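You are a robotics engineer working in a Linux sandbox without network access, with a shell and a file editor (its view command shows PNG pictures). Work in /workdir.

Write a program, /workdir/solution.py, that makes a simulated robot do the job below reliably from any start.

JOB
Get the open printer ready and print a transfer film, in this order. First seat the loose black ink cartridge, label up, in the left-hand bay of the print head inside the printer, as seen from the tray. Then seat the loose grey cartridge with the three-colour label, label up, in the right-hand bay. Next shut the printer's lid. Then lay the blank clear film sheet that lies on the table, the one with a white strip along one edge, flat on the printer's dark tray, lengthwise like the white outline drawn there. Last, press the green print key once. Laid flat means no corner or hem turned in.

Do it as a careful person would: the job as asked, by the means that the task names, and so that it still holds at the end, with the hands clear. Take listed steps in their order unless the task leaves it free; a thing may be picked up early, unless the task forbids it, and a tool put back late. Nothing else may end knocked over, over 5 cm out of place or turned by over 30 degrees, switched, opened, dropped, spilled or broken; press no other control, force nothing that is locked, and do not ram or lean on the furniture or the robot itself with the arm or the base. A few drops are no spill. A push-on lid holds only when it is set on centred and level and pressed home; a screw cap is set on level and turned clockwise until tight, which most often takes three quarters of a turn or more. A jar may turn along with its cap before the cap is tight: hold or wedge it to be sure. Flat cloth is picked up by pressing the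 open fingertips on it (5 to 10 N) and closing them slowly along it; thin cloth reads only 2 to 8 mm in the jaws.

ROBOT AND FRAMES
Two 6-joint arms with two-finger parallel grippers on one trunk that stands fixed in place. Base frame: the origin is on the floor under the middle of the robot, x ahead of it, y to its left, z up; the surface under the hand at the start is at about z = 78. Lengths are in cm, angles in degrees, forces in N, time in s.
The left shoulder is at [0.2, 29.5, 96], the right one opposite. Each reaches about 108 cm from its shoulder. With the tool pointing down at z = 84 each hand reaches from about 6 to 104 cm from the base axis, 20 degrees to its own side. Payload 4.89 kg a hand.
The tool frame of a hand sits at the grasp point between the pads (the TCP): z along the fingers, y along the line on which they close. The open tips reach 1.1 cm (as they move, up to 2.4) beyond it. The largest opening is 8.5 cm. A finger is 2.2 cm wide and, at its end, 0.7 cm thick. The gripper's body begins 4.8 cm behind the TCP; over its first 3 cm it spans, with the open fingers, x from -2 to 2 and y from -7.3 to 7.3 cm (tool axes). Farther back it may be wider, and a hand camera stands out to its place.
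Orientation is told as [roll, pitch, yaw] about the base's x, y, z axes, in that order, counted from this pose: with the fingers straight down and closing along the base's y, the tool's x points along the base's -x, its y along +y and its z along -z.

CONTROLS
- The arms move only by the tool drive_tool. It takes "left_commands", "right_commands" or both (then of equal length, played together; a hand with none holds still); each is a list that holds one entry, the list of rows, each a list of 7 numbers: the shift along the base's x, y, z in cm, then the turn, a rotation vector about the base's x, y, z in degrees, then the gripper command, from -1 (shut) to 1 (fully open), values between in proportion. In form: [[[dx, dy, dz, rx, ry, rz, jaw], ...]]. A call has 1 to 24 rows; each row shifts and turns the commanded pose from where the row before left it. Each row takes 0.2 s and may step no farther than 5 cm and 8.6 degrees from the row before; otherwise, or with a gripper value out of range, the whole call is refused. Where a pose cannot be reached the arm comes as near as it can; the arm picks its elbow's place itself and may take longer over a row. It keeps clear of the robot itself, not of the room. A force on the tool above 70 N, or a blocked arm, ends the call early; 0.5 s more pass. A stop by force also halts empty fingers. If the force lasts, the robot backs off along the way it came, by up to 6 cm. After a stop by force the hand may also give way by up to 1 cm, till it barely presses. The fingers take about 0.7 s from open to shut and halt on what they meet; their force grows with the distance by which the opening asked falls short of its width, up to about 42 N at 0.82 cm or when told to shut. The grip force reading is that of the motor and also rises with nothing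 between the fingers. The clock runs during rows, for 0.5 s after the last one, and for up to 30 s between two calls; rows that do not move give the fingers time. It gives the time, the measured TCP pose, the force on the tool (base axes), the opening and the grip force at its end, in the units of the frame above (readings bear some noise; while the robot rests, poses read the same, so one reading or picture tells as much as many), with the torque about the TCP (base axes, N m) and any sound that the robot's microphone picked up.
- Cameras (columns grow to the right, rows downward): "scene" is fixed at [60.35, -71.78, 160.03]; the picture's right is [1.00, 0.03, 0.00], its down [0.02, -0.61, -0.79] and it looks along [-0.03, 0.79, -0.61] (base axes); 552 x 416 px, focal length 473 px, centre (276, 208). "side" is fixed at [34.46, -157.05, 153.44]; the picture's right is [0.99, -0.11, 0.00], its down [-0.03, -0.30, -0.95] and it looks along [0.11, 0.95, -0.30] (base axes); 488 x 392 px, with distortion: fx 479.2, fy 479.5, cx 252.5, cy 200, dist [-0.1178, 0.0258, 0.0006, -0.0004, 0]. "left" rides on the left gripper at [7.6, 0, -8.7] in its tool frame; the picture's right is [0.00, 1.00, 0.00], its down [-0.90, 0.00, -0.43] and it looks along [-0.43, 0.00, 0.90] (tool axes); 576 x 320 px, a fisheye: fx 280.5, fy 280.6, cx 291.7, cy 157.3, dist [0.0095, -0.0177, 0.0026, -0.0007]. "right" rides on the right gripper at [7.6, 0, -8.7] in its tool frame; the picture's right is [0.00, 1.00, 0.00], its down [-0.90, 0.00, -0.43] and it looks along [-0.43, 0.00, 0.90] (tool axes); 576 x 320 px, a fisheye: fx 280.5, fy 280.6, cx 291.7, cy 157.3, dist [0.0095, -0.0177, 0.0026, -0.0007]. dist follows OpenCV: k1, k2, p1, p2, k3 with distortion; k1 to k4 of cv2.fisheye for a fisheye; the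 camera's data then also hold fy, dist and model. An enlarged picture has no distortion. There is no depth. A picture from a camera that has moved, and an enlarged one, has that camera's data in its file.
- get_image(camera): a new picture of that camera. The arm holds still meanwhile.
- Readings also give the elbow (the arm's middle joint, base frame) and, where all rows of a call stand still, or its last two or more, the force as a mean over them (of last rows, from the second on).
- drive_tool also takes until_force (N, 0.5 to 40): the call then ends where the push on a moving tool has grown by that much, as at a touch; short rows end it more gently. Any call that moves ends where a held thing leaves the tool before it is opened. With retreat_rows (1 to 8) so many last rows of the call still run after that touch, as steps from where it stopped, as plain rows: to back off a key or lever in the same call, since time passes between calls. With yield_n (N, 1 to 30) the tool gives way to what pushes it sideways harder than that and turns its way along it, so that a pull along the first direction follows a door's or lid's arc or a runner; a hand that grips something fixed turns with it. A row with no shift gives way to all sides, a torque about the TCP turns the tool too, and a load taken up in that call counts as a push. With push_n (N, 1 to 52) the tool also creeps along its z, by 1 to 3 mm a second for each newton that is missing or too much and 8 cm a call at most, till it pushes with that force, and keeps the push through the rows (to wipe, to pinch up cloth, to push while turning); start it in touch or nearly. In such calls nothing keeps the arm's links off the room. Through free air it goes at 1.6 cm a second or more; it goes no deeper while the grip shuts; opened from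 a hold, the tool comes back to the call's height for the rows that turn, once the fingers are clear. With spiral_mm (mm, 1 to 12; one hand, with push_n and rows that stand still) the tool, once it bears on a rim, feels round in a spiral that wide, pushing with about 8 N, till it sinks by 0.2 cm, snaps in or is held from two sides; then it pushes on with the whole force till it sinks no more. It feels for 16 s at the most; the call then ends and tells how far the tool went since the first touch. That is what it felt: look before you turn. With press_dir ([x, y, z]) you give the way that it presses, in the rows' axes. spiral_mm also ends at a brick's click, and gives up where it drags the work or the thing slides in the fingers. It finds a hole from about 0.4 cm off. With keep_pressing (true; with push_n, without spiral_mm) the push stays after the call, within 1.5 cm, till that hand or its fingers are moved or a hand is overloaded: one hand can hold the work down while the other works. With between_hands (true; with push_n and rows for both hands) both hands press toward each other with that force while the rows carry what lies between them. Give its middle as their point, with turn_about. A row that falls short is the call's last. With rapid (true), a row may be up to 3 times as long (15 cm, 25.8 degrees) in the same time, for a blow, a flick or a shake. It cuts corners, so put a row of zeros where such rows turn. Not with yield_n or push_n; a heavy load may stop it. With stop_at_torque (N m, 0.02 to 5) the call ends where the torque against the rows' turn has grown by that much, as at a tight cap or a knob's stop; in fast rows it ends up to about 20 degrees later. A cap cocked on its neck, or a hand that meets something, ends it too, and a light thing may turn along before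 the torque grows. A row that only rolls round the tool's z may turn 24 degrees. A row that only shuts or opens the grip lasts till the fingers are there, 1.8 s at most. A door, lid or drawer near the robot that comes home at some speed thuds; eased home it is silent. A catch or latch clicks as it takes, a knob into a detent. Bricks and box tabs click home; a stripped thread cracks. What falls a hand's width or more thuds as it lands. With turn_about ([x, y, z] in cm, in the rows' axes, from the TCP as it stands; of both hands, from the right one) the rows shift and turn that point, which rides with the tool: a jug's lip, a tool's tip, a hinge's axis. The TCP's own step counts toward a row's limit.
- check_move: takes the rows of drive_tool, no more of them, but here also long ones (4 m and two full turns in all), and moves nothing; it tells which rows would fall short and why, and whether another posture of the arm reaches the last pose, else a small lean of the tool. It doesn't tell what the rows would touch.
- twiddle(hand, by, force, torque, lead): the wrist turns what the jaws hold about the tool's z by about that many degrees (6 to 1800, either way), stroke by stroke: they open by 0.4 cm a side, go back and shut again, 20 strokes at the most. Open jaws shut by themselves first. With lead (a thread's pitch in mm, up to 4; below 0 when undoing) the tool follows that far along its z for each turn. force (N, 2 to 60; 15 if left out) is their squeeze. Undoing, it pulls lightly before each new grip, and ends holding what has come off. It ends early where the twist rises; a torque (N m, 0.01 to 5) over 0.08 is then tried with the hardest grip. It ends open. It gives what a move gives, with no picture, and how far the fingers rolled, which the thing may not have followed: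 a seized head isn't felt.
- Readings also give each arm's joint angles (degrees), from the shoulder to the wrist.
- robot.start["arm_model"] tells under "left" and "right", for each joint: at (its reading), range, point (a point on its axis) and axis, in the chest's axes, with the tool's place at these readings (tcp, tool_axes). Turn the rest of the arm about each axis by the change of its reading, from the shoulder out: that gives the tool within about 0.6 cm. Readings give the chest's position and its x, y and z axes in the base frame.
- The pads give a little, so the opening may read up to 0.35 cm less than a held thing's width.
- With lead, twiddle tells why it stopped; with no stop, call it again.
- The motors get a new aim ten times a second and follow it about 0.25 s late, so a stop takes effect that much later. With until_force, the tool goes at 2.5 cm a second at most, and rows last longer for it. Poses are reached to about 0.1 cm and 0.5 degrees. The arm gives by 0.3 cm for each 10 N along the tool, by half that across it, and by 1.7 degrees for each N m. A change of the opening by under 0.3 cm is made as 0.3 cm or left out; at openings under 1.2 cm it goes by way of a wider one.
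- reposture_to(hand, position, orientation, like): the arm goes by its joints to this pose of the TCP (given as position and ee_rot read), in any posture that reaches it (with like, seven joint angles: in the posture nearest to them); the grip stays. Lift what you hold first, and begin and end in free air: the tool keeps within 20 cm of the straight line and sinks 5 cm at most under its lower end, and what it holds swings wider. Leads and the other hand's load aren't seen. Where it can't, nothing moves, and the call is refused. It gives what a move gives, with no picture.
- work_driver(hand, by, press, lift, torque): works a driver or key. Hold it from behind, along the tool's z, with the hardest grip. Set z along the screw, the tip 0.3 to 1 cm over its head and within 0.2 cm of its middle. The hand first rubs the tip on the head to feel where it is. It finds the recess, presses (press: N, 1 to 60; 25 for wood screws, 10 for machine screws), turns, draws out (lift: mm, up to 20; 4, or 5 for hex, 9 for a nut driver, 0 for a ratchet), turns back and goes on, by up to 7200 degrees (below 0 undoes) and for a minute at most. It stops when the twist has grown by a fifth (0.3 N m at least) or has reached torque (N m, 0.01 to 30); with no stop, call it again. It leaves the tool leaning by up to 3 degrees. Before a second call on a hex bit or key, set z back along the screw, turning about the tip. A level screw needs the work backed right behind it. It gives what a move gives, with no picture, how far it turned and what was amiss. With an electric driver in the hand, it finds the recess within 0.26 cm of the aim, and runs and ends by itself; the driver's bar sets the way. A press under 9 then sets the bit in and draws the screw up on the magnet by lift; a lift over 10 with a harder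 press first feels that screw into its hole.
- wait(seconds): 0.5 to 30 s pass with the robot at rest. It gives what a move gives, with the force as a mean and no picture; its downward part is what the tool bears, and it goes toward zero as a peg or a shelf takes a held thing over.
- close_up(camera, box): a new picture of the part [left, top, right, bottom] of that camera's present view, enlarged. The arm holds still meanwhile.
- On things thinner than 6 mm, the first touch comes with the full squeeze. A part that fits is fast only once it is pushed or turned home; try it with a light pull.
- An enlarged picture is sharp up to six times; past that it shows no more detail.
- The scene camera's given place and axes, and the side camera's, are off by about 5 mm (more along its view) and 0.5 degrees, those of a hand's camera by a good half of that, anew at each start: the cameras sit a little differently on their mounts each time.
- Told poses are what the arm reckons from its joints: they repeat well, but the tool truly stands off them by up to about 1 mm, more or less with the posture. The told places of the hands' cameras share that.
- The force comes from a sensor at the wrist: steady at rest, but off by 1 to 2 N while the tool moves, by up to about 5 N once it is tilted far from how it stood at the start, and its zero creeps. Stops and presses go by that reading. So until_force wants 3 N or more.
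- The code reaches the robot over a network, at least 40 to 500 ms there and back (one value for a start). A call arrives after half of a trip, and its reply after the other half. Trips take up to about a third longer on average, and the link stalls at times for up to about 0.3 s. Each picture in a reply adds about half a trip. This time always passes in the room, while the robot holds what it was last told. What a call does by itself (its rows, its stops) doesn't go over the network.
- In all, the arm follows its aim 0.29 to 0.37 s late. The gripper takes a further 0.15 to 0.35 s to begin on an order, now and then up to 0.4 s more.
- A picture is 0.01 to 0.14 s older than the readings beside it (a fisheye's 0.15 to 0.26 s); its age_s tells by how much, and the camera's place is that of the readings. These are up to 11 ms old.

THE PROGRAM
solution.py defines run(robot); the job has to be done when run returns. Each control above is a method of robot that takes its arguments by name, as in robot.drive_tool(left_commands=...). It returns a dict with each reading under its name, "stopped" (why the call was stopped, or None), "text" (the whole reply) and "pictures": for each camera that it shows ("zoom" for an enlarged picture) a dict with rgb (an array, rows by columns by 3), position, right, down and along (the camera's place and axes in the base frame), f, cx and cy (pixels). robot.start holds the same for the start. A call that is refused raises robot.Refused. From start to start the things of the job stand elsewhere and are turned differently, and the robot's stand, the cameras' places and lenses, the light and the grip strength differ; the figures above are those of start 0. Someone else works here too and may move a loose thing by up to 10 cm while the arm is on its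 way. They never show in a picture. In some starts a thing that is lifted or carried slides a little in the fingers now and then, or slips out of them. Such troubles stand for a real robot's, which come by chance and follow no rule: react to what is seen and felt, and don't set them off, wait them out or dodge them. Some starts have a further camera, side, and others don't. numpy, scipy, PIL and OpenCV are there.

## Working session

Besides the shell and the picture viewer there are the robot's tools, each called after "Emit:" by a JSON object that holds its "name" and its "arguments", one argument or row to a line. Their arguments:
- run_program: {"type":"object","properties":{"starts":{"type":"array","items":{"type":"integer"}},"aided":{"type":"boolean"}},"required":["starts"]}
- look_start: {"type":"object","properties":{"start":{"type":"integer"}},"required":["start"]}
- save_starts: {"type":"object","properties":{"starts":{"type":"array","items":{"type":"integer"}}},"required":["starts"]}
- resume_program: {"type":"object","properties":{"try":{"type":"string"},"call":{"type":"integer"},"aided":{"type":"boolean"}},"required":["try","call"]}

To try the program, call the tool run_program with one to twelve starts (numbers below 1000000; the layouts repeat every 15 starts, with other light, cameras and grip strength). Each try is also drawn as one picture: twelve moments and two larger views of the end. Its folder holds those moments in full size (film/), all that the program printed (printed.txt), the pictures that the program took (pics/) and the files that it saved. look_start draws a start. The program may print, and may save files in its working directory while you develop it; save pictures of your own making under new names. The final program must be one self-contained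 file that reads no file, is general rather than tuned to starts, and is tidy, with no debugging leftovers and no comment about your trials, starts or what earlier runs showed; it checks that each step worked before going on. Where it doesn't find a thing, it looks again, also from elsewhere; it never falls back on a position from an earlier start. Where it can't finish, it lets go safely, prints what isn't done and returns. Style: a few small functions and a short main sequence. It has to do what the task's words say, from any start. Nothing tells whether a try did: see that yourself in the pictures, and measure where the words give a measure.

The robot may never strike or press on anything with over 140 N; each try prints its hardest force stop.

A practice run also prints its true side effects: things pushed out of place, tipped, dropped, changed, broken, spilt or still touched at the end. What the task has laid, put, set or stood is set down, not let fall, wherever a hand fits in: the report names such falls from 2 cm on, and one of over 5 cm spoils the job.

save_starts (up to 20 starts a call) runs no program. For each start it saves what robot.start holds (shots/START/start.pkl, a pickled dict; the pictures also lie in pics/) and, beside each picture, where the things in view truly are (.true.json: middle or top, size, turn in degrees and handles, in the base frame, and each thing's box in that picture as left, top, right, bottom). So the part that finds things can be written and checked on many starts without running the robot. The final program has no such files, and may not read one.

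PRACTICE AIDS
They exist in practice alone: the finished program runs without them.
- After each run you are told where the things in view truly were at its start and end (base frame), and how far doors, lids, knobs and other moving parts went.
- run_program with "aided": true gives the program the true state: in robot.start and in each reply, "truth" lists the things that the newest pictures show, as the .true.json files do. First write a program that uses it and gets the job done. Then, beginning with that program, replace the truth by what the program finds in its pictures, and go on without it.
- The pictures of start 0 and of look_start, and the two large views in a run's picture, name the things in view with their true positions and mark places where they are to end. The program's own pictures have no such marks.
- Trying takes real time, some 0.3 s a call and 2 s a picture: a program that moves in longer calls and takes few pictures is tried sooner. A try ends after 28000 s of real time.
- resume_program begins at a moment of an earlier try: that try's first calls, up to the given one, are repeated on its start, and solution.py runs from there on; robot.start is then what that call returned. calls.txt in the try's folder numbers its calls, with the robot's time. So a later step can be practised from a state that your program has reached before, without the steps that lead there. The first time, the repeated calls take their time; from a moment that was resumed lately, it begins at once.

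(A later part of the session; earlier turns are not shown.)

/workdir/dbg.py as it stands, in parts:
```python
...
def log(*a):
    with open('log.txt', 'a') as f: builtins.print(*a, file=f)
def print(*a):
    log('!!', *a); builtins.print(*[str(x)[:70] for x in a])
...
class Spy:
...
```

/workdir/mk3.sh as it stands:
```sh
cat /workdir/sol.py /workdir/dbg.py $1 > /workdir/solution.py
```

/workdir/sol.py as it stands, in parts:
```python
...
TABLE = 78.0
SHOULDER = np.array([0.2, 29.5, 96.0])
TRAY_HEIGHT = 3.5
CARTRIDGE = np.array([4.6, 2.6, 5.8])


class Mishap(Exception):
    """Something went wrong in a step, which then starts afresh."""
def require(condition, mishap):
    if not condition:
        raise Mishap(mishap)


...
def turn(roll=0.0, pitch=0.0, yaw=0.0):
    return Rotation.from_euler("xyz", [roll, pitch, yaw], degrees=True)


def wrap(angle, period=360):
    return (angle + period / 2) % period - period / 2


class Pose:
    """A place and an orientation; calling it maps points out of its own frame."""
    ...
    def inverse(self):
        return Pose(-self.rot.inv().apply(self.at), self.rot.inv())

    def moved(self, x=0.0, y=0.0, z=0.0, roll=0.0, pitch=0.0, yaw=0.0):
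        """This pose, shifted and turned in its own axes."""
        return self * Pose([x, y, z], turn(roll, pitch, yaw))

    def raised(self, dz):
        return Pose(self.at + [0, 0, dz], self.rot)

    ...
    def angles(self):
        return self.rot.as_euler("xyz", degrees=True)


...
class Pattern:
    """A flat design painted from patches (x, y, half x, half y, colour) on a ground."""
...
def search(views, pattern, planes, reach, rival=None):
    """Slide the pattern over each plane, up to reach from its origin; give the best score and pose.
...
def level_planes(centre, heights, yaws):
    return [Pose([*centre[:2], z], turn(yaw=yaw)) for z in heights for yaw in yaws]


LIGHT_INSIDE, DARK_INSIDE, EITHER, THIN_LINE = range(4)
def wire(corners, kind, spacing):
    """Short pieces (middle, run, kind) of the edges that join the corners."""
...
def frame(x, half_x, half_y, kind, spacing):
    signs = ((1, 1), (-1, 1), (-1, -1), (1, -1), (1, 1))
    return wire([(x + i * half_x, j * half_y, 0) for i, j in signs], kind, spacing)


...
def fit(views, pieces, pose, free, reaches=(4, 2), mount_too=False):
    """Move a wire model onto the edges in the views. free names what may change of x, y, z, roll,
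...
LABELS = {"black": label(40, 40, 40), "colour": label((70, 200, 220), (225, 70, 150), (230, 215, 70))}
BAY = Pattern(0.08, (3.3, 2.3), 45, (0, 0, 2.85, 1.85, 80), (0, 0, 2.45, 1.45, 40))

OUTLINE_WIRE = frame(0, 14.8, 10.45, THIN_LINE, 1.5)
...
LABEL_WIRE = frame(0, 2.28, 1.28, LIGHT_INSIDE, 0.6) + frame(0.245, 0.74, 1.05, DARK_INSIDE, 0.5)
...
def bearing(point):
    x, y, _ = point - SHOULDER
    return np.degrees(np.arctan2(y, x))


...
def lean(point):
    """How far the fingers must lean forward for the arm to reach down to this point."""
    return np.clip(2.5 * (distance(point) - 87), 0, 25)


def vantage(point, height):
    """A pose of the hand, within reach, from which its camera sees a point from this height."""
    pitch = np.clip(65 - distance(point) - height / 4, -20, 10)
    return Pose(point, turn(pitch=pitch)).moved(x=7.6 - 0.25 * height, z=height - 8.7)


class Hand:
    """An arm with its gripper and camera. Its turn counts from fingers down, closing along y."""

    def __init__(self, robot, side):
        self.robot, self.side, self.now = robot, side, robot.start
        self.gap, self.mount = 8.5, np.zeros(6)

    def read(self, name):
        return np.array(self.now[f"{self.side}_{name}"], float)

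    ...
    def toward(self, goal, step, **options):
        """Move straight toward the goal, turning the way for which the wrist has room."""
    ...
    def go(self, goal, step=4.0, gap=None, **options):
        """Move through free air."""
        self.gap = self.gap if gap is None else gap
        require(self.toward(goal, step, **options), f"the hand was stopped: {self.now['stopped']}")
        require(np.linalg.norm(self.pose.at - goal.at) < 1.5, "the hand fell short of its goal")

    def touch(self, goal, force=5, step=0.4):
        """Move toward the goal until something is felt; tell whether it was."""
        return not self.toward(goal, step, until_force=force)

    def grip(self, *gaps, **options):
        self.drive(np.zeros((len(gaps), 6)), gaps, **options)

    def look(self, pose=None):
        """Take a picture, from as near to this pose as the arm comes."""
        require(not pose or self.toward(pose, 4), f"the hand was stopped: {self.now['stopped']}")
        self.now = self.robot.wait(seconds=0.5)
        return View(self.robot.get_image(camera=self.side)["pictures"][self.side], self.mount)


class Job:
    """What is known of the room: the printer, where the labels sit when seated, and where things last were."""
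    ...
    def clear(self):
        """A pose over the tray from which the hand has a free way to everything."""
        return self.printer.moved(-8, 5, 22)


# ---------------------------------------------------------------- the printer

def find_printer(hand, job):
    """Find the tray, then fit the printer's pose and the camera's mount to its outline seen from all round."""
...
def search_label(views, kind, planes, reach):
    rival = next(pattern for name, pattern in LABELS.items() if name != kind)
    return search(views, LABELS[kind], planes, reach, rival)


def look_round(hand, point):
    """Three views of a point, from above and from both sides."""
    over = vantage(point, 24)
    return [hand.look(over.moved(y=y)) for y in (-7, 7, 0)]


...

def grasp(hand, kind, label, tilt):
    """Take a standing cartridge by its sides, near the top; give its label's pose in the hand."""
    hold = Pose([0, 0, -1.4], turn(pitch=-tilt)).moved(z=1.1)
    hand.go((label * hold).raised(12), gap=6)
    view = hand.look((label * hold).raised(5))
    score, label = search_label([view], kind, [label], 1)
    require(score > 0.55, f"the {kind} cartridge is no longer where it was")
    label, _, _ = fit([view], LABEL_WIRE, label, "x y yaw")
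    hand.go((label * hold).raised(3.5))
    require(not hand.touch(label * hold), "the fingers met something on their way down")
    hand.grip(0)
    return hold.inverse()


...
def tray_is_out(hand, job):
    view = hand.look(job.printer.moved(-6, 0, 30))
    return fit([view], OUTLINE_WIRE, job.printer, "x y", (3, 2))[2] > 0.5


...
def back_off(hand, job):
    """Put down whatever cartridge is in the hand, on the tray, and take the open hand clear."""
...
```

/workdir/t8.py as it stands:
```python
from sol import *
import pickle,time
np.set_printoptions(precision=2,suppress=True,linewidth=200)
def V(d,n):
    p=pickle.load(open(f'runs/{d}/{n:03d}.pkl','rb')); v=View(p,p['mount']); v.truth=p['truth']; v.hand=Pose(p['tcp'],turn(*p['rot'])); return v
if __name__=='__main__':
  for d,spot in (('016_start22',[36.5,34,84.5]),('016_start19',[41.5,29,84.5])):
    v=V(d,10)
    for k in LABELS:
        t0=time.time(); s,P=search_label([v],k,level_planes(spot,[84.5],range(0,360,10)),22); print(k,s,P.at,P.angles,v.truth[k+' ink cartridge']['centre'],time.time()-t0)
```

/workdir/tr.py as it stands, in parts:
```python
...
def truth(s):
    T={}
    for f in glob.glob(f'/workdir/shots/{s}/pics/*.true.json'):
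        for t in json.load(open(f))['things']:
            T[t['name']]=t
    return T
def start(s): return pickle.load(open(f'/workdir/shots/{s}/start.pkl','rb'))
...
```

```bash
cd /workdir && python sm.py 018
```

```text
== runs/018_start20
    seat_cartridge/insert/grip t 98.4 [89.89, 18.11, 89.78] [0.1, -6.6, -0.3] F [0.5, -0.2, 0.3] w 2.6 j7 6.9 stopped in row 3 (left hand): it sank and bears again, or is held from two sides; the commanded pose is now the measured one the left tool went since the first touch: [0.14, 0.1, -2.26]
    seat_cartridge/insert/grip t 161.7 [89.59, 11.05, 89.36] [0.0, -10.1, 0.3] F [0.2, -0.6, 0.6] w 2.6 j7 12.4 stopped in row 3 (left hand): it sank and bears again, or is held from two sides; the commanded pose is now the measured one the left tool went since the first touch: [0.24, 0.03, -2.28]
    min: printer 0.5 0.82 bay 0.98 survey 0.64 stand 0.68 0.86 close 0.8 held 0.64 seated 0.89 strip 0.97 1.0 0.73 slides 0
== runs/018_start21
    seat_cartridge/go/toward t 80.9 [33.04, 25.49, 91.54] [0.1, 1.1, -133.3] F [-0.4, 0.1, -0.5] w 0.0 j7 -126.2 stopped in row 4 (left hand): the held thing left the tool; the commanded pose is now the measured one
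    !! seat_cartridge: the hand was stopped: stopped in row 4 (left hand): the held thing left the tool; the commanded pose is now the
      then ["  PIC 16 seat_cartridge/find_cartridge/look_round ('black ', [33.3, 25.5, 80.9], 136.0, 0) ('colour', [25.5, 25.1, 80.9], 134.0, 0) ('blank ', [30.0, 4.0, 78.0], None, None)"]
    min: printer 0.54 0.8 bay 1.0 survey 0.72 stand 0.75 0.92 close 0.85 held 0.74 seated 0.89 strip 0.95 1.0 0.66 slides 1
== runs/018_start24
    min: printer 0.44 0.81 bay 0.96 survey 0.78 stand 0.8 0.97 close 0.83 held 0.68 seated 0.93 strip 0.96 1.0 0.61 slides 0
== runs/018_start25
    seat_cartridge/insert/grip t 127.1 [89.44, 17.85, 89.97] [0.1, -8.1, 0.1] F [-0.1, -0.2, 1.7] w 2.6 j7 7.6 stopped in row 3 (left hand): it sank and bears again, or is held from two sides; the commanded pose is now the measured one the left tool went since the first touch: [0.04, -0.09, -2.32]
    seat_cartridge/go/toward t 186.6 [77.15, 10.92, 92.08] [0.0, -9.4, -0.1] F [-0.8, -0.8, 0.8] w 0.0 j7 14.1 stopped in row 10 (left hand): the held thing left the tool; the commanded pose is now the measured one
    !! seat_cartridge: the hand was stopped: stopped in row 10 (left hand): the held thing left the tool; the commanded pose is now th
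      then ["  PIC 31 seat_cartridge/find_cartridge/look_round ('black ', [89.7, 17.9, 86.9], -90.0, 0) ('colour', [69.7, 13.0, 82.8], 91.0, 90) ('blank ', [35.0, 4.0, 78.0], None, None)"]
      search seat_cartridge/find_cartridge/search_label 0.50 [ 56.37 -36.41  85.02] [0. 0. 0.] 2.4s
    !! seat_cartridge: the colour cartridge was not found
      then ["  PIC 47 seat_cartridge/find_cartridge/look_round ('black ', [89.7, 17.9, 86.9], -90.0, 0) ('colour', [69.7, 13.0, 82.8], 91.0, 90) ('blank ', [35.0, 4.0, 78.0], None, None)"]
      fit seat_cartridge/find_cartridge/find_standing [ 52.99 -15.92  83.38] [   0.      0.   -177.14] share 0.55 
    !! seat_cartridge: the colour cartridge was not found
      then []
    back_off/toward t 382.5 [60.61, 8.85, 104.11] [-0.1, -0.2, 0.0] F [-0.8, -0.2, 0.1] w 8.47 j7 19.2 
    !! Not done: seat the colour cartridge, shut the lid, lay the film on the tray, press the print key
      then []
    min: printer 0.49 0.81 bay 1.0 survey 0.5 stand 0.34 0.32 close 0.9 held 0.72 seated 0.95 strip None None None slides 0
== runs/018_start26
    seat_cartridge/go/toward t 85.2 [71.22, 10.87, 91.15] [-0.1, 1.8, 0.3] F [0.0, -0.5, 0.8] w 0.0 j7 14.9 stopped in row 10 (left hand): the held thing left the tool; the commanded pose is now the measured one
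    !! seat_cartridge: the hand was stopped: stopped in row 10 (left hand): the held thing left the tool; the commanded pose is now th
      then ["  PIC 18 seat_cartridge/find_cartridge/look_round ('black ', [59.7, 8.4, 84.4], -85.0, 0) ('colour', [33.8, 19.3, 80.9], -128.0, 0) ('blank ', [30.0, 3.9, 78.0], None, None)"]
    min: printer 0.52 0.8 bay 1.0 survey 0.47 stand 0.39 0.45 close 0.77 held 0.57 seated 0.88 strip 0.96 1.0 0.7 slides 1
== runs/018_start31
    min: printer 0.51 0.82 bay 1.0 survey 0.84 stand 0.87 1.0 close 0.9 held 0.6 seated 0.93 strip 0.97 1.0 0.75 slides 1
```

```bash
cd /workdir && python - <<'EOF'
from t8 import *
from PIL import Image
ims=[]
for n in (31,32,33,34,35,36):
    v=V('018_start25',n); print(n,v.hand.at,v.hand.angles); ims.append(v.image.astype('uint8'))
print(v.truth['colour ink cartridge'])
Image.fromarray(np.vstack([np.hstack(ims[:3]),np.hstack(ims[3:])])).save('v/m.png')
EOF
```

```text
31 [ 73.87   3.78 106.96] [ -0.3 -19.6   0.1]
32 [ 73.84  17.84 106.95] [  0.2 -20.   -0.1]
33 [ 73.79  10.82 106.99] [  0.2 -20.   -0.1]
34 [ 44.65  33.87 118.3 ] [-0.3  9.8 -0.2]
35 [ 55.27  16.35 100.01] [-0.1  7.2  0. ]
36 [ 55.31  30.23 100.04] [0.2 7.1 0. ]
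{'name': 'colour ink cartridge', 'centre': [69.7, 13.0, 82.8], 'size': [2.6, 4.6, 5.8], 'yaw': 91.0, 'tilt': 90, 'foot_top_z': [81.5, 84.1]}
```

View /workdir/v/m.png

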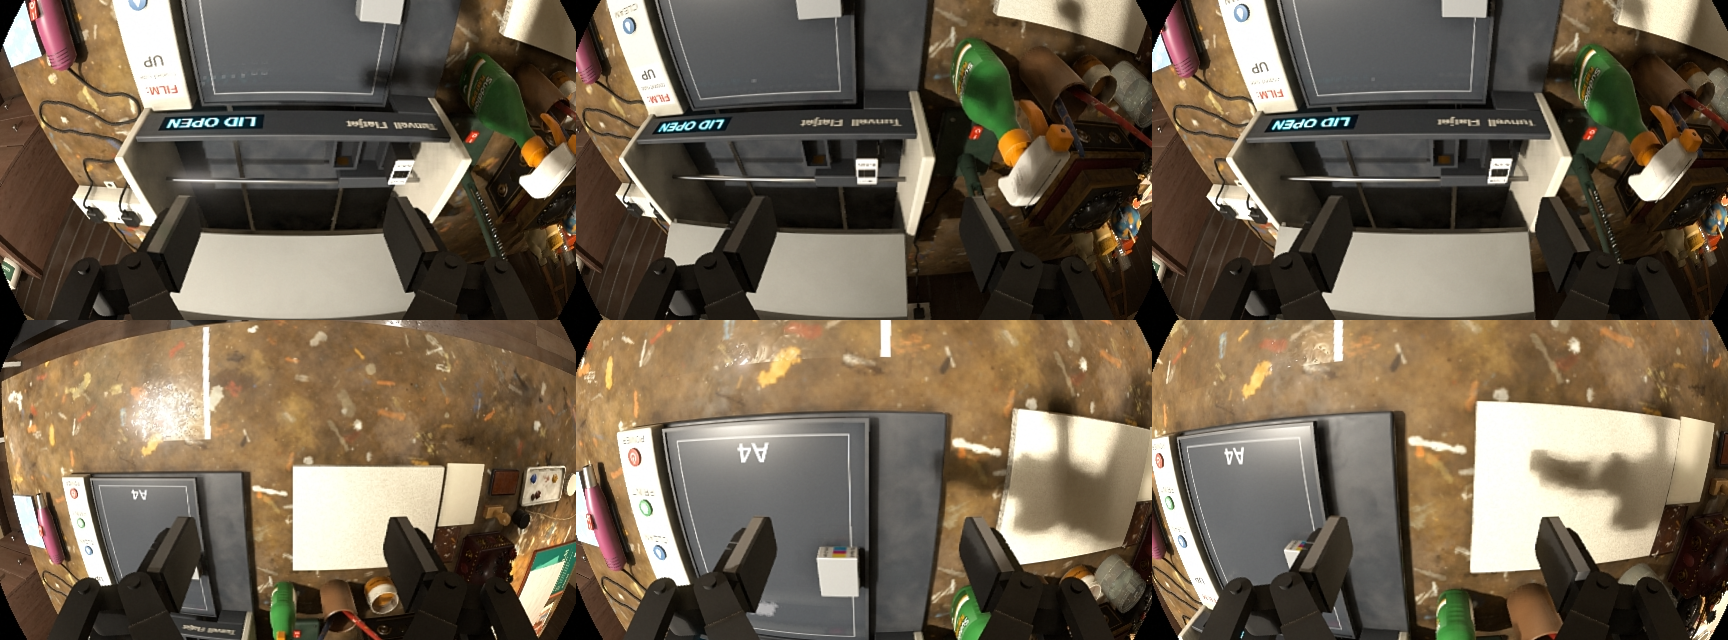

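```bash
cd /workdir && python - <<'EOF'
s=open('sol.py').read()
a=s.index('def vantage('); b=s.index('class Hand:')
s=s[:a]+'''def vantage(point, height):
    """The steepest pose within reach from which the hand's camera sees a point from this height."""
    for pitch in range(10, -50, -5):
        pose = Pose(point, turn(pitch=pitch)).moved(x=7.6 - 0.25 * height, z=height - 8.7)
        if np.linalg.norm(pose([-10, 0, 24.2]) - SHOULDER) < 79:
            break
    return pose


'''+s[b:]
a=s.index('def look_round('); b=s.index('def grasp(')
s=s[:a]+'''def look_round(hand, point, height):
    """Three views of a point, from above and from both sides."""
    over = vantage(point, height)
    return [hand.look(over.moved(y=y)) for y in (-7, 7, 0)]


def find_standing(views, kind, near, reach):
    """The pose of the label of a cartridge that stands near this point, or None."""
    score, label = search_label(views, kind, level_planes(near, SUPPORTS + CARTRIDGE[2], range(0, 360, 10)), reach)
    label, _, share = fit(views, LABEL_WIRE, label, "x y z yaw")
    return label if score > 0.55 and share > 0.7 else None


def find_fallen(views, kind, near, reach):
    """The pose of the plain top face of a fallen cartridge and its length, width and height, or None."""
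    found = []
    for size in ((5.8, 4.6, 2.6), (5.8, 2.6, 4.6), (4.6, 2.6, 5.8)):
        half = np.array(size[:2]) / 2
        for shade in SHADES[kind]:
            pattern = Pattern(0.15, half + 0.6, 100, (0, 0, *half, shade))
            score, face = search(views, pattern, level_planes(near, SUPPORTS + size[2], range(0, 180, 10)), reach)
            face, _, share = fit(views, frame(0, *half, EITHER, 0.6), face, "x y z yaw")
            found.append((score * share, face, size))
    quality, face, size = max(found, key=lambda match: match[0])
    return (face, size) if quality > 0.35 else None


def find_cartridge(hand, job, kind):
    """Give the pose of the standing cartridge's label. Look where it last was and then farther and
    farther off; one that has fallen over is stood up first."""
    last = job.last.get(kind, job.printer([-28, 28, 0]))
    spots = [job.printer([x, y, 0]) for x in (-30, -8, 14) for y in (-18, 6, 30) if x < 0 or y < 20]
    for spot in [last, *sorted(spots, key=lambda spot: np.linalg.norm(spot - last))]:
        views = look_round(hand, np.array([*spot[:2], TABLE + 6]), 40)
        label = find_standing(views, kind, spot, 19)
        label = label and find_standing(look_round(hand, label.at, 24), kind, label.at, 2)
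        if label:
            return label
        fallen = kind in job.last and find_fallen(views, kind, spot, 19)
        fallen = fallen and find_fallen(look_round(hand, fallen[0].at, 24), kind, fallen[0].at, 3)
        if fallen:
            stand_up(hand, job, kind, *fallen)
            return find_cartridge(hand, job, kind)
    job.last[kind] = last
    raise Mishap(f"the {kind} cartridge was not found")


def take(hand, hold, width):
    """Come down on a cartridge with open fingers and grip it."""
    hand.go(hold.raised(12), gap=width + 2.6)
    hand.go(hold.raised(3.5))
    require(not hand.touch(hold), "the fingers met something on their way down")
    hand.grip(0)
    require(abs(hand.read("width") - width) < 0.5, "the fingers did not close on the cartridge")


def set_down(hand, pose):
    """Lower the held cartridge until it rests, about at this pose of the hand, and let it go."""
    hand.go(pose.raised(3), step=1.5)
    hand.touch(pose.raised(-1.5))
    hand.grip(hand.read("width") + 2)
    hand.go(hand.pose.raised(10), step=1.5)


def stand_up(hand, job, kind, face, size):
    """Bring a fallen cartridge to the tray, grip it there at a slant and turn its label end up."""
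    length, width, height = size
    face = face.moved(yaw=0 if abs(wrap(face.angles[2] - bearing(face.at))) < 90 else 180)
    hold = Pose([0, 0, 0.2], face.rot.inv() * turn(pitch=-lean(face.at)) * face.rot)
    laid = job.printer.moved(-8, 3, height, yaw=90)
    job.last[kind] = face.at
    take(hand, face * hold, width)
    hand.go(hand.pose.raised(max(3, job.clearance(face.at) + height - face.at[2])), step=1.5)
    end = (hand.pose * hold.inverse()).moved(-length / 2, 0, -height / 2, pitch=-90)
    score, _ = search([hand.look()], LABELS[kind], [end.moved(yaw=yaw) for yaw in range(0, 360, 90)], 0.6)
    goal = laid.moved(yaw=180 if score > 0.45 else 0) * hold
    hand.go(Pose([*goal.at[:2], hand.pose.at[2]], goal.rot), step=1.5)
    job.last[kind] = laid.at
    set_down(hand, goal)
    slant = laid.moved(x=length / 2 - 1.2, pitch=55)
    take(hand, slant, width)
    hand.go(slant.raised(length), step=1.5)
    upright = slant.raised(length - 1.2 - height).moved(pitch=-90)
    hand.go(upright.raised(4), step=1.5)
    set_down(hand, upright)


'''+s[b:]
s=s.replace('''def grasp(hand, kind, label, tilt):''','''def grasp(hand, kind, label, tilt):''')
s=s.replace('''    hand.go((label * hold).raised(3.5))
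    require(not hand.touch(label * hold), "the fingers met something on their way down")
    hand.grip(0)
    return hold.inverse()''','''    take(hand, label * hold, CARTRIDGE[1])
    return hold.inverse()''')
s=s.replace('''    hand.go(hold.raised(12), gap=width + 2.6)
    hand.go(hold.raised(3.5))
''','''    hand.go(hold.raised(np.clip(hand.pose.at[2] - hold.at[2], 4, 12)), gap=width + 2.6)
    hand.go(hold.raised(3.5))
''')
s=s.replace('''CARTRIDGE = np.array([4.6, 2.6, 5.8])
''','''CARTRIDGE = np.array([4.6, 2.6, 5.8])
SUPPORTS = TABLE + np.array([0, 1.6, 3.3])
''')
s=s.replace('''BAY = Pattern(''','''SHADES = {"black": (30,), "colour": (200, 50)}
BAY = Pattern(''')
s=s.replace('''        return self.printer.moved(-8, 5, 22)
''','''        return self.printer.moved(-8, 5, 22)

    def clearance(self, point):
        """The height at which a thing is carried clear of all that lies between here and the tray."""
        return self.printer.at[2] + (11.7 if self.printer.inverse()(point)[0] > 13 else 4.2)
''')
s=s.replace('''    view = hand.look(job.printer.moved(-6, 0, 30))
    return fit([view], OUTLINE_WIRE, job.printer, "x y", (3, 2))[2] > 0.5''','''    view = hand.look(vantage(job.printer([-12, 0, 0]), 34))
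    front = wire([(-14.8, 10.45, 0), (-14.8, -10.45, 0)], THIN_LINE, 1.0)
    return fit([view], front, job.printer, "x", (3, 2))[2] > 0.5''')
open('sol.py','w').write(s)
EOF
cat > d1.py <<'EOF'

def run(robot):
    robot = Spy(robot)
    Hand(robot, "right").toward(Pose([25, -45, 122]), 4)
    hand, job = Hand(robot, "left"), Job()
    find_printer(hand, job)
    rng = np.random.default_rng(int(robot.start['left_position'][0] * 1000))
    for kind in ('black', 'colour'):
        for i in range(DROPS + 1):
            ok = False
            for attempt in range(2):
                try:
                    label = find_cartridge(hand, job, kind)
                    job.last[kind] = label.at
                    held = grasp(hand, kind, label, 0); ok = True; break
                except Mishap as m:
                    print('mishap', m); back_off(hand, job)
            if not ok: print('LOST', kind); break
            try:
                hand.go(hand.pose.raised(8), step=2)
                if i == DROPS:
                    hand.go(job.printer.moved(-8, 3, 14)); hand.go(job.printer.moved(10, -7 if kind == 'black' else 0, 14)); set_down(hand, job.printer.moved(10, -7 if kind == 'black' else 0, 5.5)); break
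                u = rng.uniform()
                p = job.printer([-28 + 38 * u, 25 * max(0, 1 - 2.2 * u) + 5 + rng.normal() * 4, 10.5])
                hand.go(Pose(p, turn(rng.uniform(-25, 25), rng.uniform(-35, 35), rng.uniform(-60, 60))), step=2)
                hand.grip(8.5)
            except Mishap as m: print('slip', m)
            job.last[kind] = hand.pose.at + [*rng.normal(size=2) * 4, 0]
            hand.grip(8.5); hand.toward(hand.pose.raised(10), 3)
            log('DROP', kind, hand.pose.at - job.printer.at)
DROPS = 3
EOF
./mk3.sh d1.py
```

```text
(no output)
```

Emit:
{"name": "run_program", "arguments": {
  "starts": [19,22],
  "aided": true
}}

```text
start 19: the program ran to its end; ended at 568 s after 247 calls; force stops 0; side effects: none; picture: runs/019_start19/film.png
truly, at the start (base frame, cm): black ink cartridge middle [49.0, 25.0, 80.9], turned -90.0 degrees; black cartridge bay top [89.8, 13.0, 84.0], turned -90.0 degrees; colour ink cartridge middle [47.3, 43.7, 80.9], turned 173.0 degrees; colour cartridge bay top [89.8, 6.0, 84.0], turned -90.0 degrees; printer lid middle [101.0, -1.0, 101.8], turned to 105.0 degrees (shut 0.0, open 105.0); blank film middle [35.0, -1.0, 78.0], its own corners [[45.5, -15.9, 78.0], [24.5, -15.9, 78.0], [24.5, 13.8, 78.0], [45.5, 13.8, 78.0]], 100% lying open; printer tray top [68.5, -1.0, 81.5], turned -90.0 degrees; print key middle [62.0, -18.3, 83.1], slid to -0.0 (shut 0.0, open 0.2); power key middle [55.0, -18.3, 83.1], slid to -0.0 (shut 0.0, open 0.2)
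truly, at the end (base frame, cm): black ink cartridge middle [79.8, -1.8, 83.8], turned -159.0 degrees; black cartridge bay top [89.8, 13.0, 84.0], turned -90.0 degrees; colour ink cartridge middle [47.8, 11.7, 79.3], turned -157.0 degrees; colour cartridge bay top [89.8, 6.0, 84.0], turned -90.0 degrees; printer lid middle [101.0, -1.0, 101.8], turned to 105.0 degrees (shut 0.0, open 105.0); blank film middle [35.0, -1.0, 78.0], its own corners [[45.5, -15.9, 78.0], [24.5, -15.9, 78.0], [24.5, 13.8, 78.0], [45.5, 13.8, 78.0]], 100% lying open; printer tray top [68.5, -1.0, 81.5], turned -90.0 degrees; print key middle [62.0, -18.3, 83.1], slid to -0.0 (shut 0.0, open 0.2); printer tray middle [68.5, -1.0, 81.1], slid to 0.0 (shut 0.0, open 34.8); plant spray bottle trigger middle [76.4, 27.0, 96.0], turned to -0.0 degrees (shut 0.0, open 20.0); power key middle [55.0, -18.3, 83.1], slid to -0.0 (shut 0.0, open 0.2); clean key middle [69.0, -18.3, 83.1], slid to -0.0 (shut 0.0, open 0.2); plant spray bottle middle [79.5, 27.0, 89.2], turned 0.0 degrees; print head middle [91.8, 9.5, 84.7], slid to 0.0 (shut 0.0, open 21.0); round brush middle [79.3, 35.8, 88.9], turned -17.0 degrees; flat brush middle [78.0, 40.8, 89.0], turned -158.0 degrees
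truly, parts that move: printer lid turns from 0 (shut) to 105 (open) degrees: 105 at the start, 105 to 105 on the way, 105 at the end; print key slides from 0 (shut) to 2 (open) mm: -0 at the start, -0 to -0 on the way, -0 at the end; power key slides from 0 (shut) to 2 (open) mm: -0 at the start, -0 to -0 on the way, -0 at the end; plant spray bottle trigger turns from 0 (shut) to 20 (open) degrees: -0 at the start, -0 to -0 on the way, -0 at the end; printer tray slides from 0 (shut) to 348 (open) mm: 0 at the start, 0 to 0 on the way, 0 at the end; clean key slides from 0 (shut) to 2 (open) mm: -0 at the start, -0 to -0 on the way, -0 at the end; print head slides from 0 (shut) to 210 (open) mm: 0 at the start, 0 to 0 on the way, 0 at the end; dryer switch turns from -11 (shut) to 11 (open) degrees: -11 at the start, -11 to -11 on the way, -11 at the end
mishap the fingers met something on their way down
mishap the fingers met something on their way down
LOST black
mishap the fingers met something on their way down
mishap the fingers met something on their way down
LOST colour

start 22: the program ran to its end; ended at 472 s after 234 calls; force stops 6, the hardest at 92 N; side effects: none; picture: runs/019_start22/film.png
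truly, at the start (base frame, cm): black ink cartridge middle [38.4, 34.8, 80.9], turned 7.0 degrees; black cartridge bay top [84.8, 18.0, 84.0], turned -90.0 degrees; colour ink cartridge middle [30.4, 24.2, 80.9], turned -58.0 degrees; colour cartridge bay top [84.8, 11.0, 84.0], turned -90.0 degrees; printer lid middle [96.0, 4.0, 101.8], turned to 105.0 degrees (shut 0.0, open 105.0); blank film middle [30.0, 4.0, 78.0], its own corners [[40.5, -10.9, 78.0], [19.5, -10.9, 78.0], [19.5, 18.8, 78.0], [40.5, 18.8, 78.0]], 100% lying open; printer tray top [63.5, 4.0, 81.5], turned -90.0 degrees; print key middle [57.0, -13.3, 83.1], slid to -0.0 (shut 0.0, open 0.2)
truly, at the end (base frame, cm): black ink cartridge middle [63.7, 6.9, 83.8], turned -146.0 degrees; black cartridge bay top [84.8, 17.9, 84.0], turned -90.0 degrees; colour ink cartridge middle [55.7, 10.9, 84.4], turned -180.0 degrees; colour cartridge bay top [84.8, 10.9, 84.0], turned -90.0 degrees; printer lid middle [96.0, 4.0, 101.8], turned to 105.0 degrees (shut 0.0, open 105.0); blank film middle [30.0, 4.0, 78.0], its own corners [[40.5, -10.9, 78.0], [19.5, -10.9, 78.0], [19.5, 18.8, 78.0], [40.5, 18.8, 78.0]], 100% lying open; printer tray top [63.5, 4.0, 81.5], turned -90.0 degrees; print key middle [57.0, -13.3, 83.1], slid to -0.0 (shut 0.0, open 0.2); printer tray middle [63.5, 4.0, 81.1], slid to 0.03 (shut 0.0, open 34.8); plant spray bottle trigger middle [71.4, 32.0, 96.0], turned to -0.0 degrees (shut 0.0, open 20.0); power key middle [50.0, -13.3, 83.1], slid to -0.0 (shut 0.0, open 0.2); clean key middle [64.0, -13.3, 83.1], slid to -0.0 (shut 0.0, open 0.2); plant spray bottle middle [74.5, 32.0, 89.2], turned 0.0 degrees; print head middle [86.8, 14.4, 84.7], slid to 0.11 (shut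 0.0, open 21.0); round brush middle [74.3, 40.8, 88.9], turned -17.0 degrees; flat brush middle [73.0, 45.8, 89.0], turned -158.0 degrees
truly, parts that move: printer lid turns from 0 (shut) to 105 (open) degrees: 105 at the start, 105 to 105 on the way, 105 at the end; print key slides from 0 (shut) to 2 (open) mm: -0 at the start, -0 to -0 on the way, -0 at the end; plant spray bottle trigger turns from 0 (shut) to 20 (open) degrees: -0 at the start, -0 to -0 on the way, -0 at the end; printer tray slides from 0 (shut) to 348 (open) mm: 0 at the start, 0 to 0.3 on the way, 0.3 at the end; clean key slides from 0 (shut) to 2 (open) mm: -0 at the start, -0 to -0 on the way, -0 at the end; power key slides from 0 (shut) to 2 (open) mm: -0 at the start, -0 to -0 on the way, -0 at the end; print head slides from 0 (shut) to 210 (open) mm: 0 at the start, 0 to 1.3 on the way, 1.1 at the end; dryer switch turns from -11 (shut) to 11 (open) degrees: -11 at the start, -11 to -11 on the way, -11 at the end
mishap the fingers met something on their way down
mishap the fingers did not close on the cartridge
LOST black
mishap the hand was stopped: stopped in row 3 (left hand): the force on the t
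mishap the colour cartridge is no longer where it was
mishap the colour cartridge is no longer where it was
LOST colour
```

```bash
cd /workdir && cat > sd.py <<'EOF'
import sys,re
L=open(sys.argv[1]+'/log.txt').read().split('\n'); kind='black'; last=None; pic=''
for i,l in enumerate(L):
    l=l.replace('find_cartridge','fc').replace('/go/toward','').replace('seat_cartridge','sc').replace('/search_label','')
    if l.startswith('DROP'): kind=l.split()[1]
    if 'PIC' in l:
        t=re.findall(r"\('(?:black |colour)', (\[[^)]*)\)",l); pic=l.split()[1]
        if t!=last and 'look_round' in l: print('    truth',t)
        if 'look_round' in l: last=t
    if l.startswith(('!!','DROP')) or ('stopped' in l and 'set_down/touch' not in l): print(i,l[:190])
    if l.startswith('  search') and 'stand_up' in l.split()[1][-9:]: print('   ',pic,l[:60])
    if l.startswith('  fit') and ('find_standing' in l or 'find_fallen' in l):
        s=float(L[i-1].split()[2]); sh=float(l.split()[-1])
        if 'find_standing' in l and (s>.5 or len(sys.argv)>2) or 'fallen' in l and s*sh>.25: print('   ',pic,l.split()[1][-8:],s,sh,l[l.index('['):l.index('share')])
EOF
python sd.py runs/019_start19; python sd.py runs/019_start22
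```

```text
    truth ['[49.0, 25.0, 80.9], -90.0, 0', '[47.3, 43.7, 80.9], 173.0, 0']
    10 standing 0.73 1.0 [48.78 24.8  83.89] [ 0.    0.   -0.09] 
    13 standing 0.87 1.0 [48.82 24.81 83.68] [ 0.  0. -0.] 
47 DROP black [-13.5    5.71  20.56]
    truth ['[56.7, 3.7, 84.4], -115.0, 0', '[47.3, 43.7, 80.9], 173.0, 0']
    17 standing 0.7 1.0 [56.51  3.52 87.28] [  0.     0.   -25.88] 
    20 standing 0.77 0.95 [56.53  3.54 87.14] [  0.     0.   -25.62] 
78 DROP black [ 5.36  6.2  20.53]
    truth ['[79.8, -1.8, 83.8], -159.0, 90', '[47.3, 43.7, 80.9], 173.0, 0']
    24 d_fallen 0.56 0.52 [80.33  6.61 81.71] [ 0.   0.  -0.2] 
    24 d_fallen 0.62 0.75 [80.4   0.97 91.82] [ 0.    0.   89.93] 
    24 d_fallen 0.58 0.69 [81.69  2.02 89.92] [ 0.    0.   90.14] 
    27 d_fallen 0.45 0.69 [80.17 -0.01 81.36] [  0.     0.   111.32] 
    27 d_fallen 0.49 0.57 [80.8   0.29 82.  ] [  0.    0.  109.9] 
    27 d_fallen 0.42 0.72 [80.22 -2.16 85.9 ] [  0.     0.   110.41] 
    30 d_fallen 0.58 0.51 [79.95  6.68 81.49] [ 0.    0.   -0.86] 
    30 d_fallen 0.53 0.51 [55.18  5.99 82.13] [ 0.    0.   90.08] 
    30 d_fallen 0.5 0.74 [51.07 -7.38 84.99] [ 0.    0.   90.05] 
    33 d_fallen 0.42 0.62 [50.01 -8.62 86.11] [ 0.    0.   91.81] 
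    33 d_fallen 0.41 0.71 [50.03 -8.63 87.24] [ 0.    0.   90.47] 
    36 d_fallen 0.57 0.5 [80.07  6.75 81.29] [ 0.   0.  -0.2] 
    36 d_fallen 0.69 0.85 [84.11 -1.71 86.24] [ 0.    0.   90.08] 
    36 d_fallen 0.72 1.0 [89.74 12.86 86.23] [0.   0.   0.04] 
    39 d_fallen 0.52 0.67 [89.04 12.87 86.52] [0.   0.   0.05] 
    39 d_fallen 0.54 0.81 [89.51 12.83 86.68] [0.   0.   0.53] 
159 fc/stand_up/take/touch/toward t 304.8 [89.38, 12.7, 90.03] [0.0, -9.4, 0.4] F [-0.1, -2.4, -0.4] w 5.15 j7 11.4 stopped in row 3 (left hand): the force on the tool changed by as much as was 
160 !! mishap the fingers met something on their way down
    42 d_fallen 0.59 0.5 [80.05  6.77 81.5 ] [ 0.    0.   -0.11] 
    42 d_fallen 0.65 0.93 [88.97 12.83 86.52] [0.   0.   0.46] 
    42 d_fallen 0.7 1.0 [89.62 12.84 86.46] [0.   0.   0.01] 
    45 d_fallen 0.53 0.63 [89.05 12.85 86.5 ] [0.  0.  0.4] 
    45 d_fallen 0.53 0.78 [89.6  12.86 86.45] [ 0.    0.   -0.08] 
192 fc/stand_up/take/touch/toward t 365.4 [89.61, 12.73, 90.1] [0.4, -9.9, 0.0] F [-0.7, -3.0, -0.2] w 5.2 j7 11.1 stopped in row 3 (left hand): the force on the tool changed by as much as was a
193 !! mishap the fingers met something on their way down
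197 !! LOST black
    48 standing 0.68 0.9 [47.1  43.49 83.83] [  0.     0.   -96.53] 
    51 standing 0.81 1.0 [47.17 43.53 83.7 ] [  0.     0.   -96.78] 
228 DROP colour [-24.46  22.57  20.45]
    truth ['[79.8, -1.8, 83.8], -159.0, 90', '[47.8, 11.7, 79.3], -157.0, 90']
    55 d_fallen 0.79 0.99 [47.66 11.53 80.46] [  0.     0.   125.33] 
    55 d_fallen 0.58 0.5 [56.11  6.11 81.45] [ 0.    0.   90.08] 
    55 d_fallen 0.56 0.8 [54.88 10.12 81.33] [0.   0.   1.27] 
    55 d_fallen 0.53 0.55 [55.11  6.12 81.47] [ 0.    0.   90.29] 
    55 d_fallen 0.47 0.56 [51.78 14.97 85.01] [ 0.    0.   89.36] 
    58 d_fallen 0.73 0.99 [47.66 11.52 80.39] [  0.     0.   124.32] 
269 fc/stand_up/take/touch/toward t 495.8 [47.54, 11.56, 81.53] [0.2, -0.1, -55.8] F [-0.9, 0.0, 0.9] w 7.25 j7 -34.6 stopped in row 9 (left hand): the force on the tool changed by as much as wa
270 !! mishap the fingers met something on their way down
    61 d_fallen 0.77 0.99 [47.65 11.5  80.52] [  0.     0.   124.37] 
    61 d_fallen 0.57 0.5 [56.15  6.1  81.3 ] [ 0.    0.   90.32] 
    61 d_fallen 0.52 0.76 [67.58 10.19 81.29] [ 0.    0.   -0.06] 
    61 d_fallen 0.51 0.52 [55.15  6.08 81.3 ] [ 0.    0.   90.21] 
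    61 d_fallen 0.47 0.68 [54.74 -8.28 83.28] [ 0.    0.   89.53] 
    64 d_fallen 0.73 0.99 [47.66 11.51 80.4 ] [  0.     0.   124.26] 
314 fc/stand_up/take/touch/toward t 561.3 [47.67, 11.54, 81.5] [0.3, -0.2, -55.8] F [0.1, 0.5, 1.0] w 7.25 j7 -34.6 stopped in row 9 (left hand): the force on the tool changed by as much as was 
315 !! mishap the fingers met something on their way down
319 !! LOST colour
    truth ['[38.4, 34.8, 80.9], 7.0, 0', '[30.4, 24.2, 80.9], -58.0, 0']
    10 standing 0.72 1.0 [38.5  34.63 83.99] [ 0.    0.   97.55] 
    13 standing 0.85 1.0 [38.51 34.67 83.82] [ 0.    0.   97.42] 
47 DROP black [ 4.08  3.94 19.44]
    truth ['[63.2, 7.3, 83.8], -145.0, 90', '[30.4, 24.2, 80.9], -58.0, 0']
    17 d_fallen 0.55 0.53 [75.9  11.21 81.5 ] [ 0.    0.   90.07] 
    17 d_fallen 0.67 0.89 [84.19 17.93 86.6 ] [ 0.    0.   -1.45] 
    17 d_fallen 0.71 1.0 [84.87 17.91 86.49] [ 0.    0.   -0.36] 
    20 d_fallen 0.42 0.61 [86.78 18.64 82.22] [0. 0. 0.] 
    20 d_fallen 0.53 0.69 [84.3  17.93 86.64] [0.   0.   0.25] 
    20 d_fallen 0.57 0.79 [84.75 17.95 86.76] [ 0.    0.   -0.12] 
76 fc/stand_up/take/touch/toward t 144.1 [84.83, 17.92, 90.42] [0.2, 0.0, -0.1] F [-0.1, -0.8, -0.2] w 5.24 j7 7.6 stopped in row 3 (left hand): the force on the tool changed by as much as was 
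77 !! mishap the fingers met something on their way down
    23 d_fallen 0.57 0.79 [98.7  19.89 85.12] [ 0.    0.   89.43] 
    23 d_fallen 0.62 0.74 [78.47  4.28 87.29] [ 0.    0.   90.05] 
    23 d_fallen 0.7 0.86 [84.6  11.15 87.14] [ 0.    0.   -0.71] 
    26 d_fallen 0.46 0.81 [86.78 11.59 82.22] [ 0.    0.   -0.11] 
    26 d_fallen 0.45 0.87 [84.4  10.93 86.59] [0.   0.   0.24] 
    26 d_fallen 0.61 0.82 [84.75 10.95 86.79] [0.   0.   0.09] 
111 !! mishap the fingers did not close on the cartridge
112 back_off/toward t 201.7 [84.65, 10.98, 87.32] [0.0, 0.4, -0.1] F [1.0, 0.2, -3.3] w 3.68 j7 12.3 stopped in row 4 (left hand): the force on the tool passed its limit at 70 N (the readings ar
113 back_off/toward t 203.1 [83.95, 10.94, 87.47] [0.0, -1.9, 0.0] F [3.7, 0.3, -4.4] w 3.68 j7 12.7 stopped in row 3 (left hand): the force on the tool passed its limit at 70 N (the readings ar
114 back_off/toward t 204.4 [82.95, 10.87, 87.51] [-0.3, -2.8, 0.0] F [4.5, -0.9, -4.7] w 3.68 j7 12.9 stopped in row 3 (left hand): the force on the tool passed its limit at 70 N (the readings 
115 back_off/touch/toward t 205.4 [82.95, 10.89, 87.51] [-0.3, -2.9, 0.0] F [-0.3, 0.3, -1.3] w 3.68 j7 12.9 stopped in row 2 (left hand): the force on the tool changed by as much as was asked; 
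117 back_off/toward t 208.9 [81.01, 10.66, 88.71] [-0.6, -3.2, 0.0] F [6.6, 0.5, -4.7] w 8.44 j7 13.2 stopped in row 4 (left hand): the force on the tool passed its limit at 80 N (the readings a
119 back_off/toward t 211.2 [80.99, 10.7, 88.82] [-0.6, -4.3, 0.0] F [5.1, -0.2, -3.0] w 8.44 j7 13.2 stopped in row 3 (left hand): the force on the tool passed its limit at 74 N (the readings a
120 !! LOST black
121 fc/look_round/look/toward t 212.6 [80.96, 10.89, 89.14] [-0.8, -5.1, 0.0] F [4.7, 0.8, -3.9] w 8.44 j7 13.1 stopped in row 3 (left hand): the force on the tool passed its limit at 92 N (the 
122 !! mishap the hand was stopped: stopped in row 3 (left hand): the force on the tool passed its limit at 92 N (the readings are from after the stop); the commanded pose is now the measured on
    29 standing 0.73 0.84 [30.54 24.07 83.79] [ 0.    0.   31.87] 
    32 standing 0.83 0.97 [30.49 24.12 83.8 ] [ 0.    0.   31.75] 
156 DROP colour [-1.64  5.23 20.6 ]
    truth ['[63.7, 6.9, 83.8], -146.0, 90', '[54.7, 6.5, 83.8], -78.0, 90']
    36 standing 0.52 0.54 [63.58  7.32 85.64] [  0.     0.   -56.55] 
    36 d_fallen 0.51 0.64 [ 77.41 -12.43  83.17] [ 0.    0.   89.14] 
    36 d_fallen 0.56 0.48 [75.48 11.19 82.57] [ 0.    0.   89.87] 
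    36 d_fallen 0.79 1.0 [54.83  6.37 86.03] [ 0.   0.  11.8] 
    36 d_fallen 0.72 0.77 [80.45  3.52 84.06] [ 0.    0.   89.84] 
    36 d_fallen 0.71 0.82 [63.59  7.32 85.53] [  0.     0.   123.55] 
    36 d_fallen 0.69 0.74 [80.11  2.81 84.75] [ 0.    0.   89.96] 
    39 d_fallen 0.78 0.96 [54.78  6.38 86.04] [ 0.    0.   11.66] 
    39 d_fallen 0.52 0.52 [54.74  9.05 85.96] [ 0.    0.   11.38] 
    39 d_fallen 0.61 0.82 [55.38  6.51 85.98] [ 0.    0.   11.46] 
    40   search fc/stand_up 0.79 [51.88  5.7  88.35] [-90.  -89.9 1
    truth ['[63.7, 6.9, 83.8], -146.0, 90', '[55.7, 10.9, 84.4], -180.0, 0']
    43 standing 0.74 0.89 [55.74 10.81 87.42] [  0.     0.   -89.56] 
    46 standing 0.83 0.96 [55.79 10.82 87.28] [  0.     0.   -89.71] 
237 !! mishap the colour cartridge is no longer where it was
    50 standing 0.76 0.89 [55.76 10.82 87.37] [  0.     0.   -89.69] 
    53 standing 0.82 0.96 [55.78 10.83 87.31] [  0.     0.   -89.34] 
261 !! mishap the colour cartridge is no longer where it was
265 !! LOST colour
```

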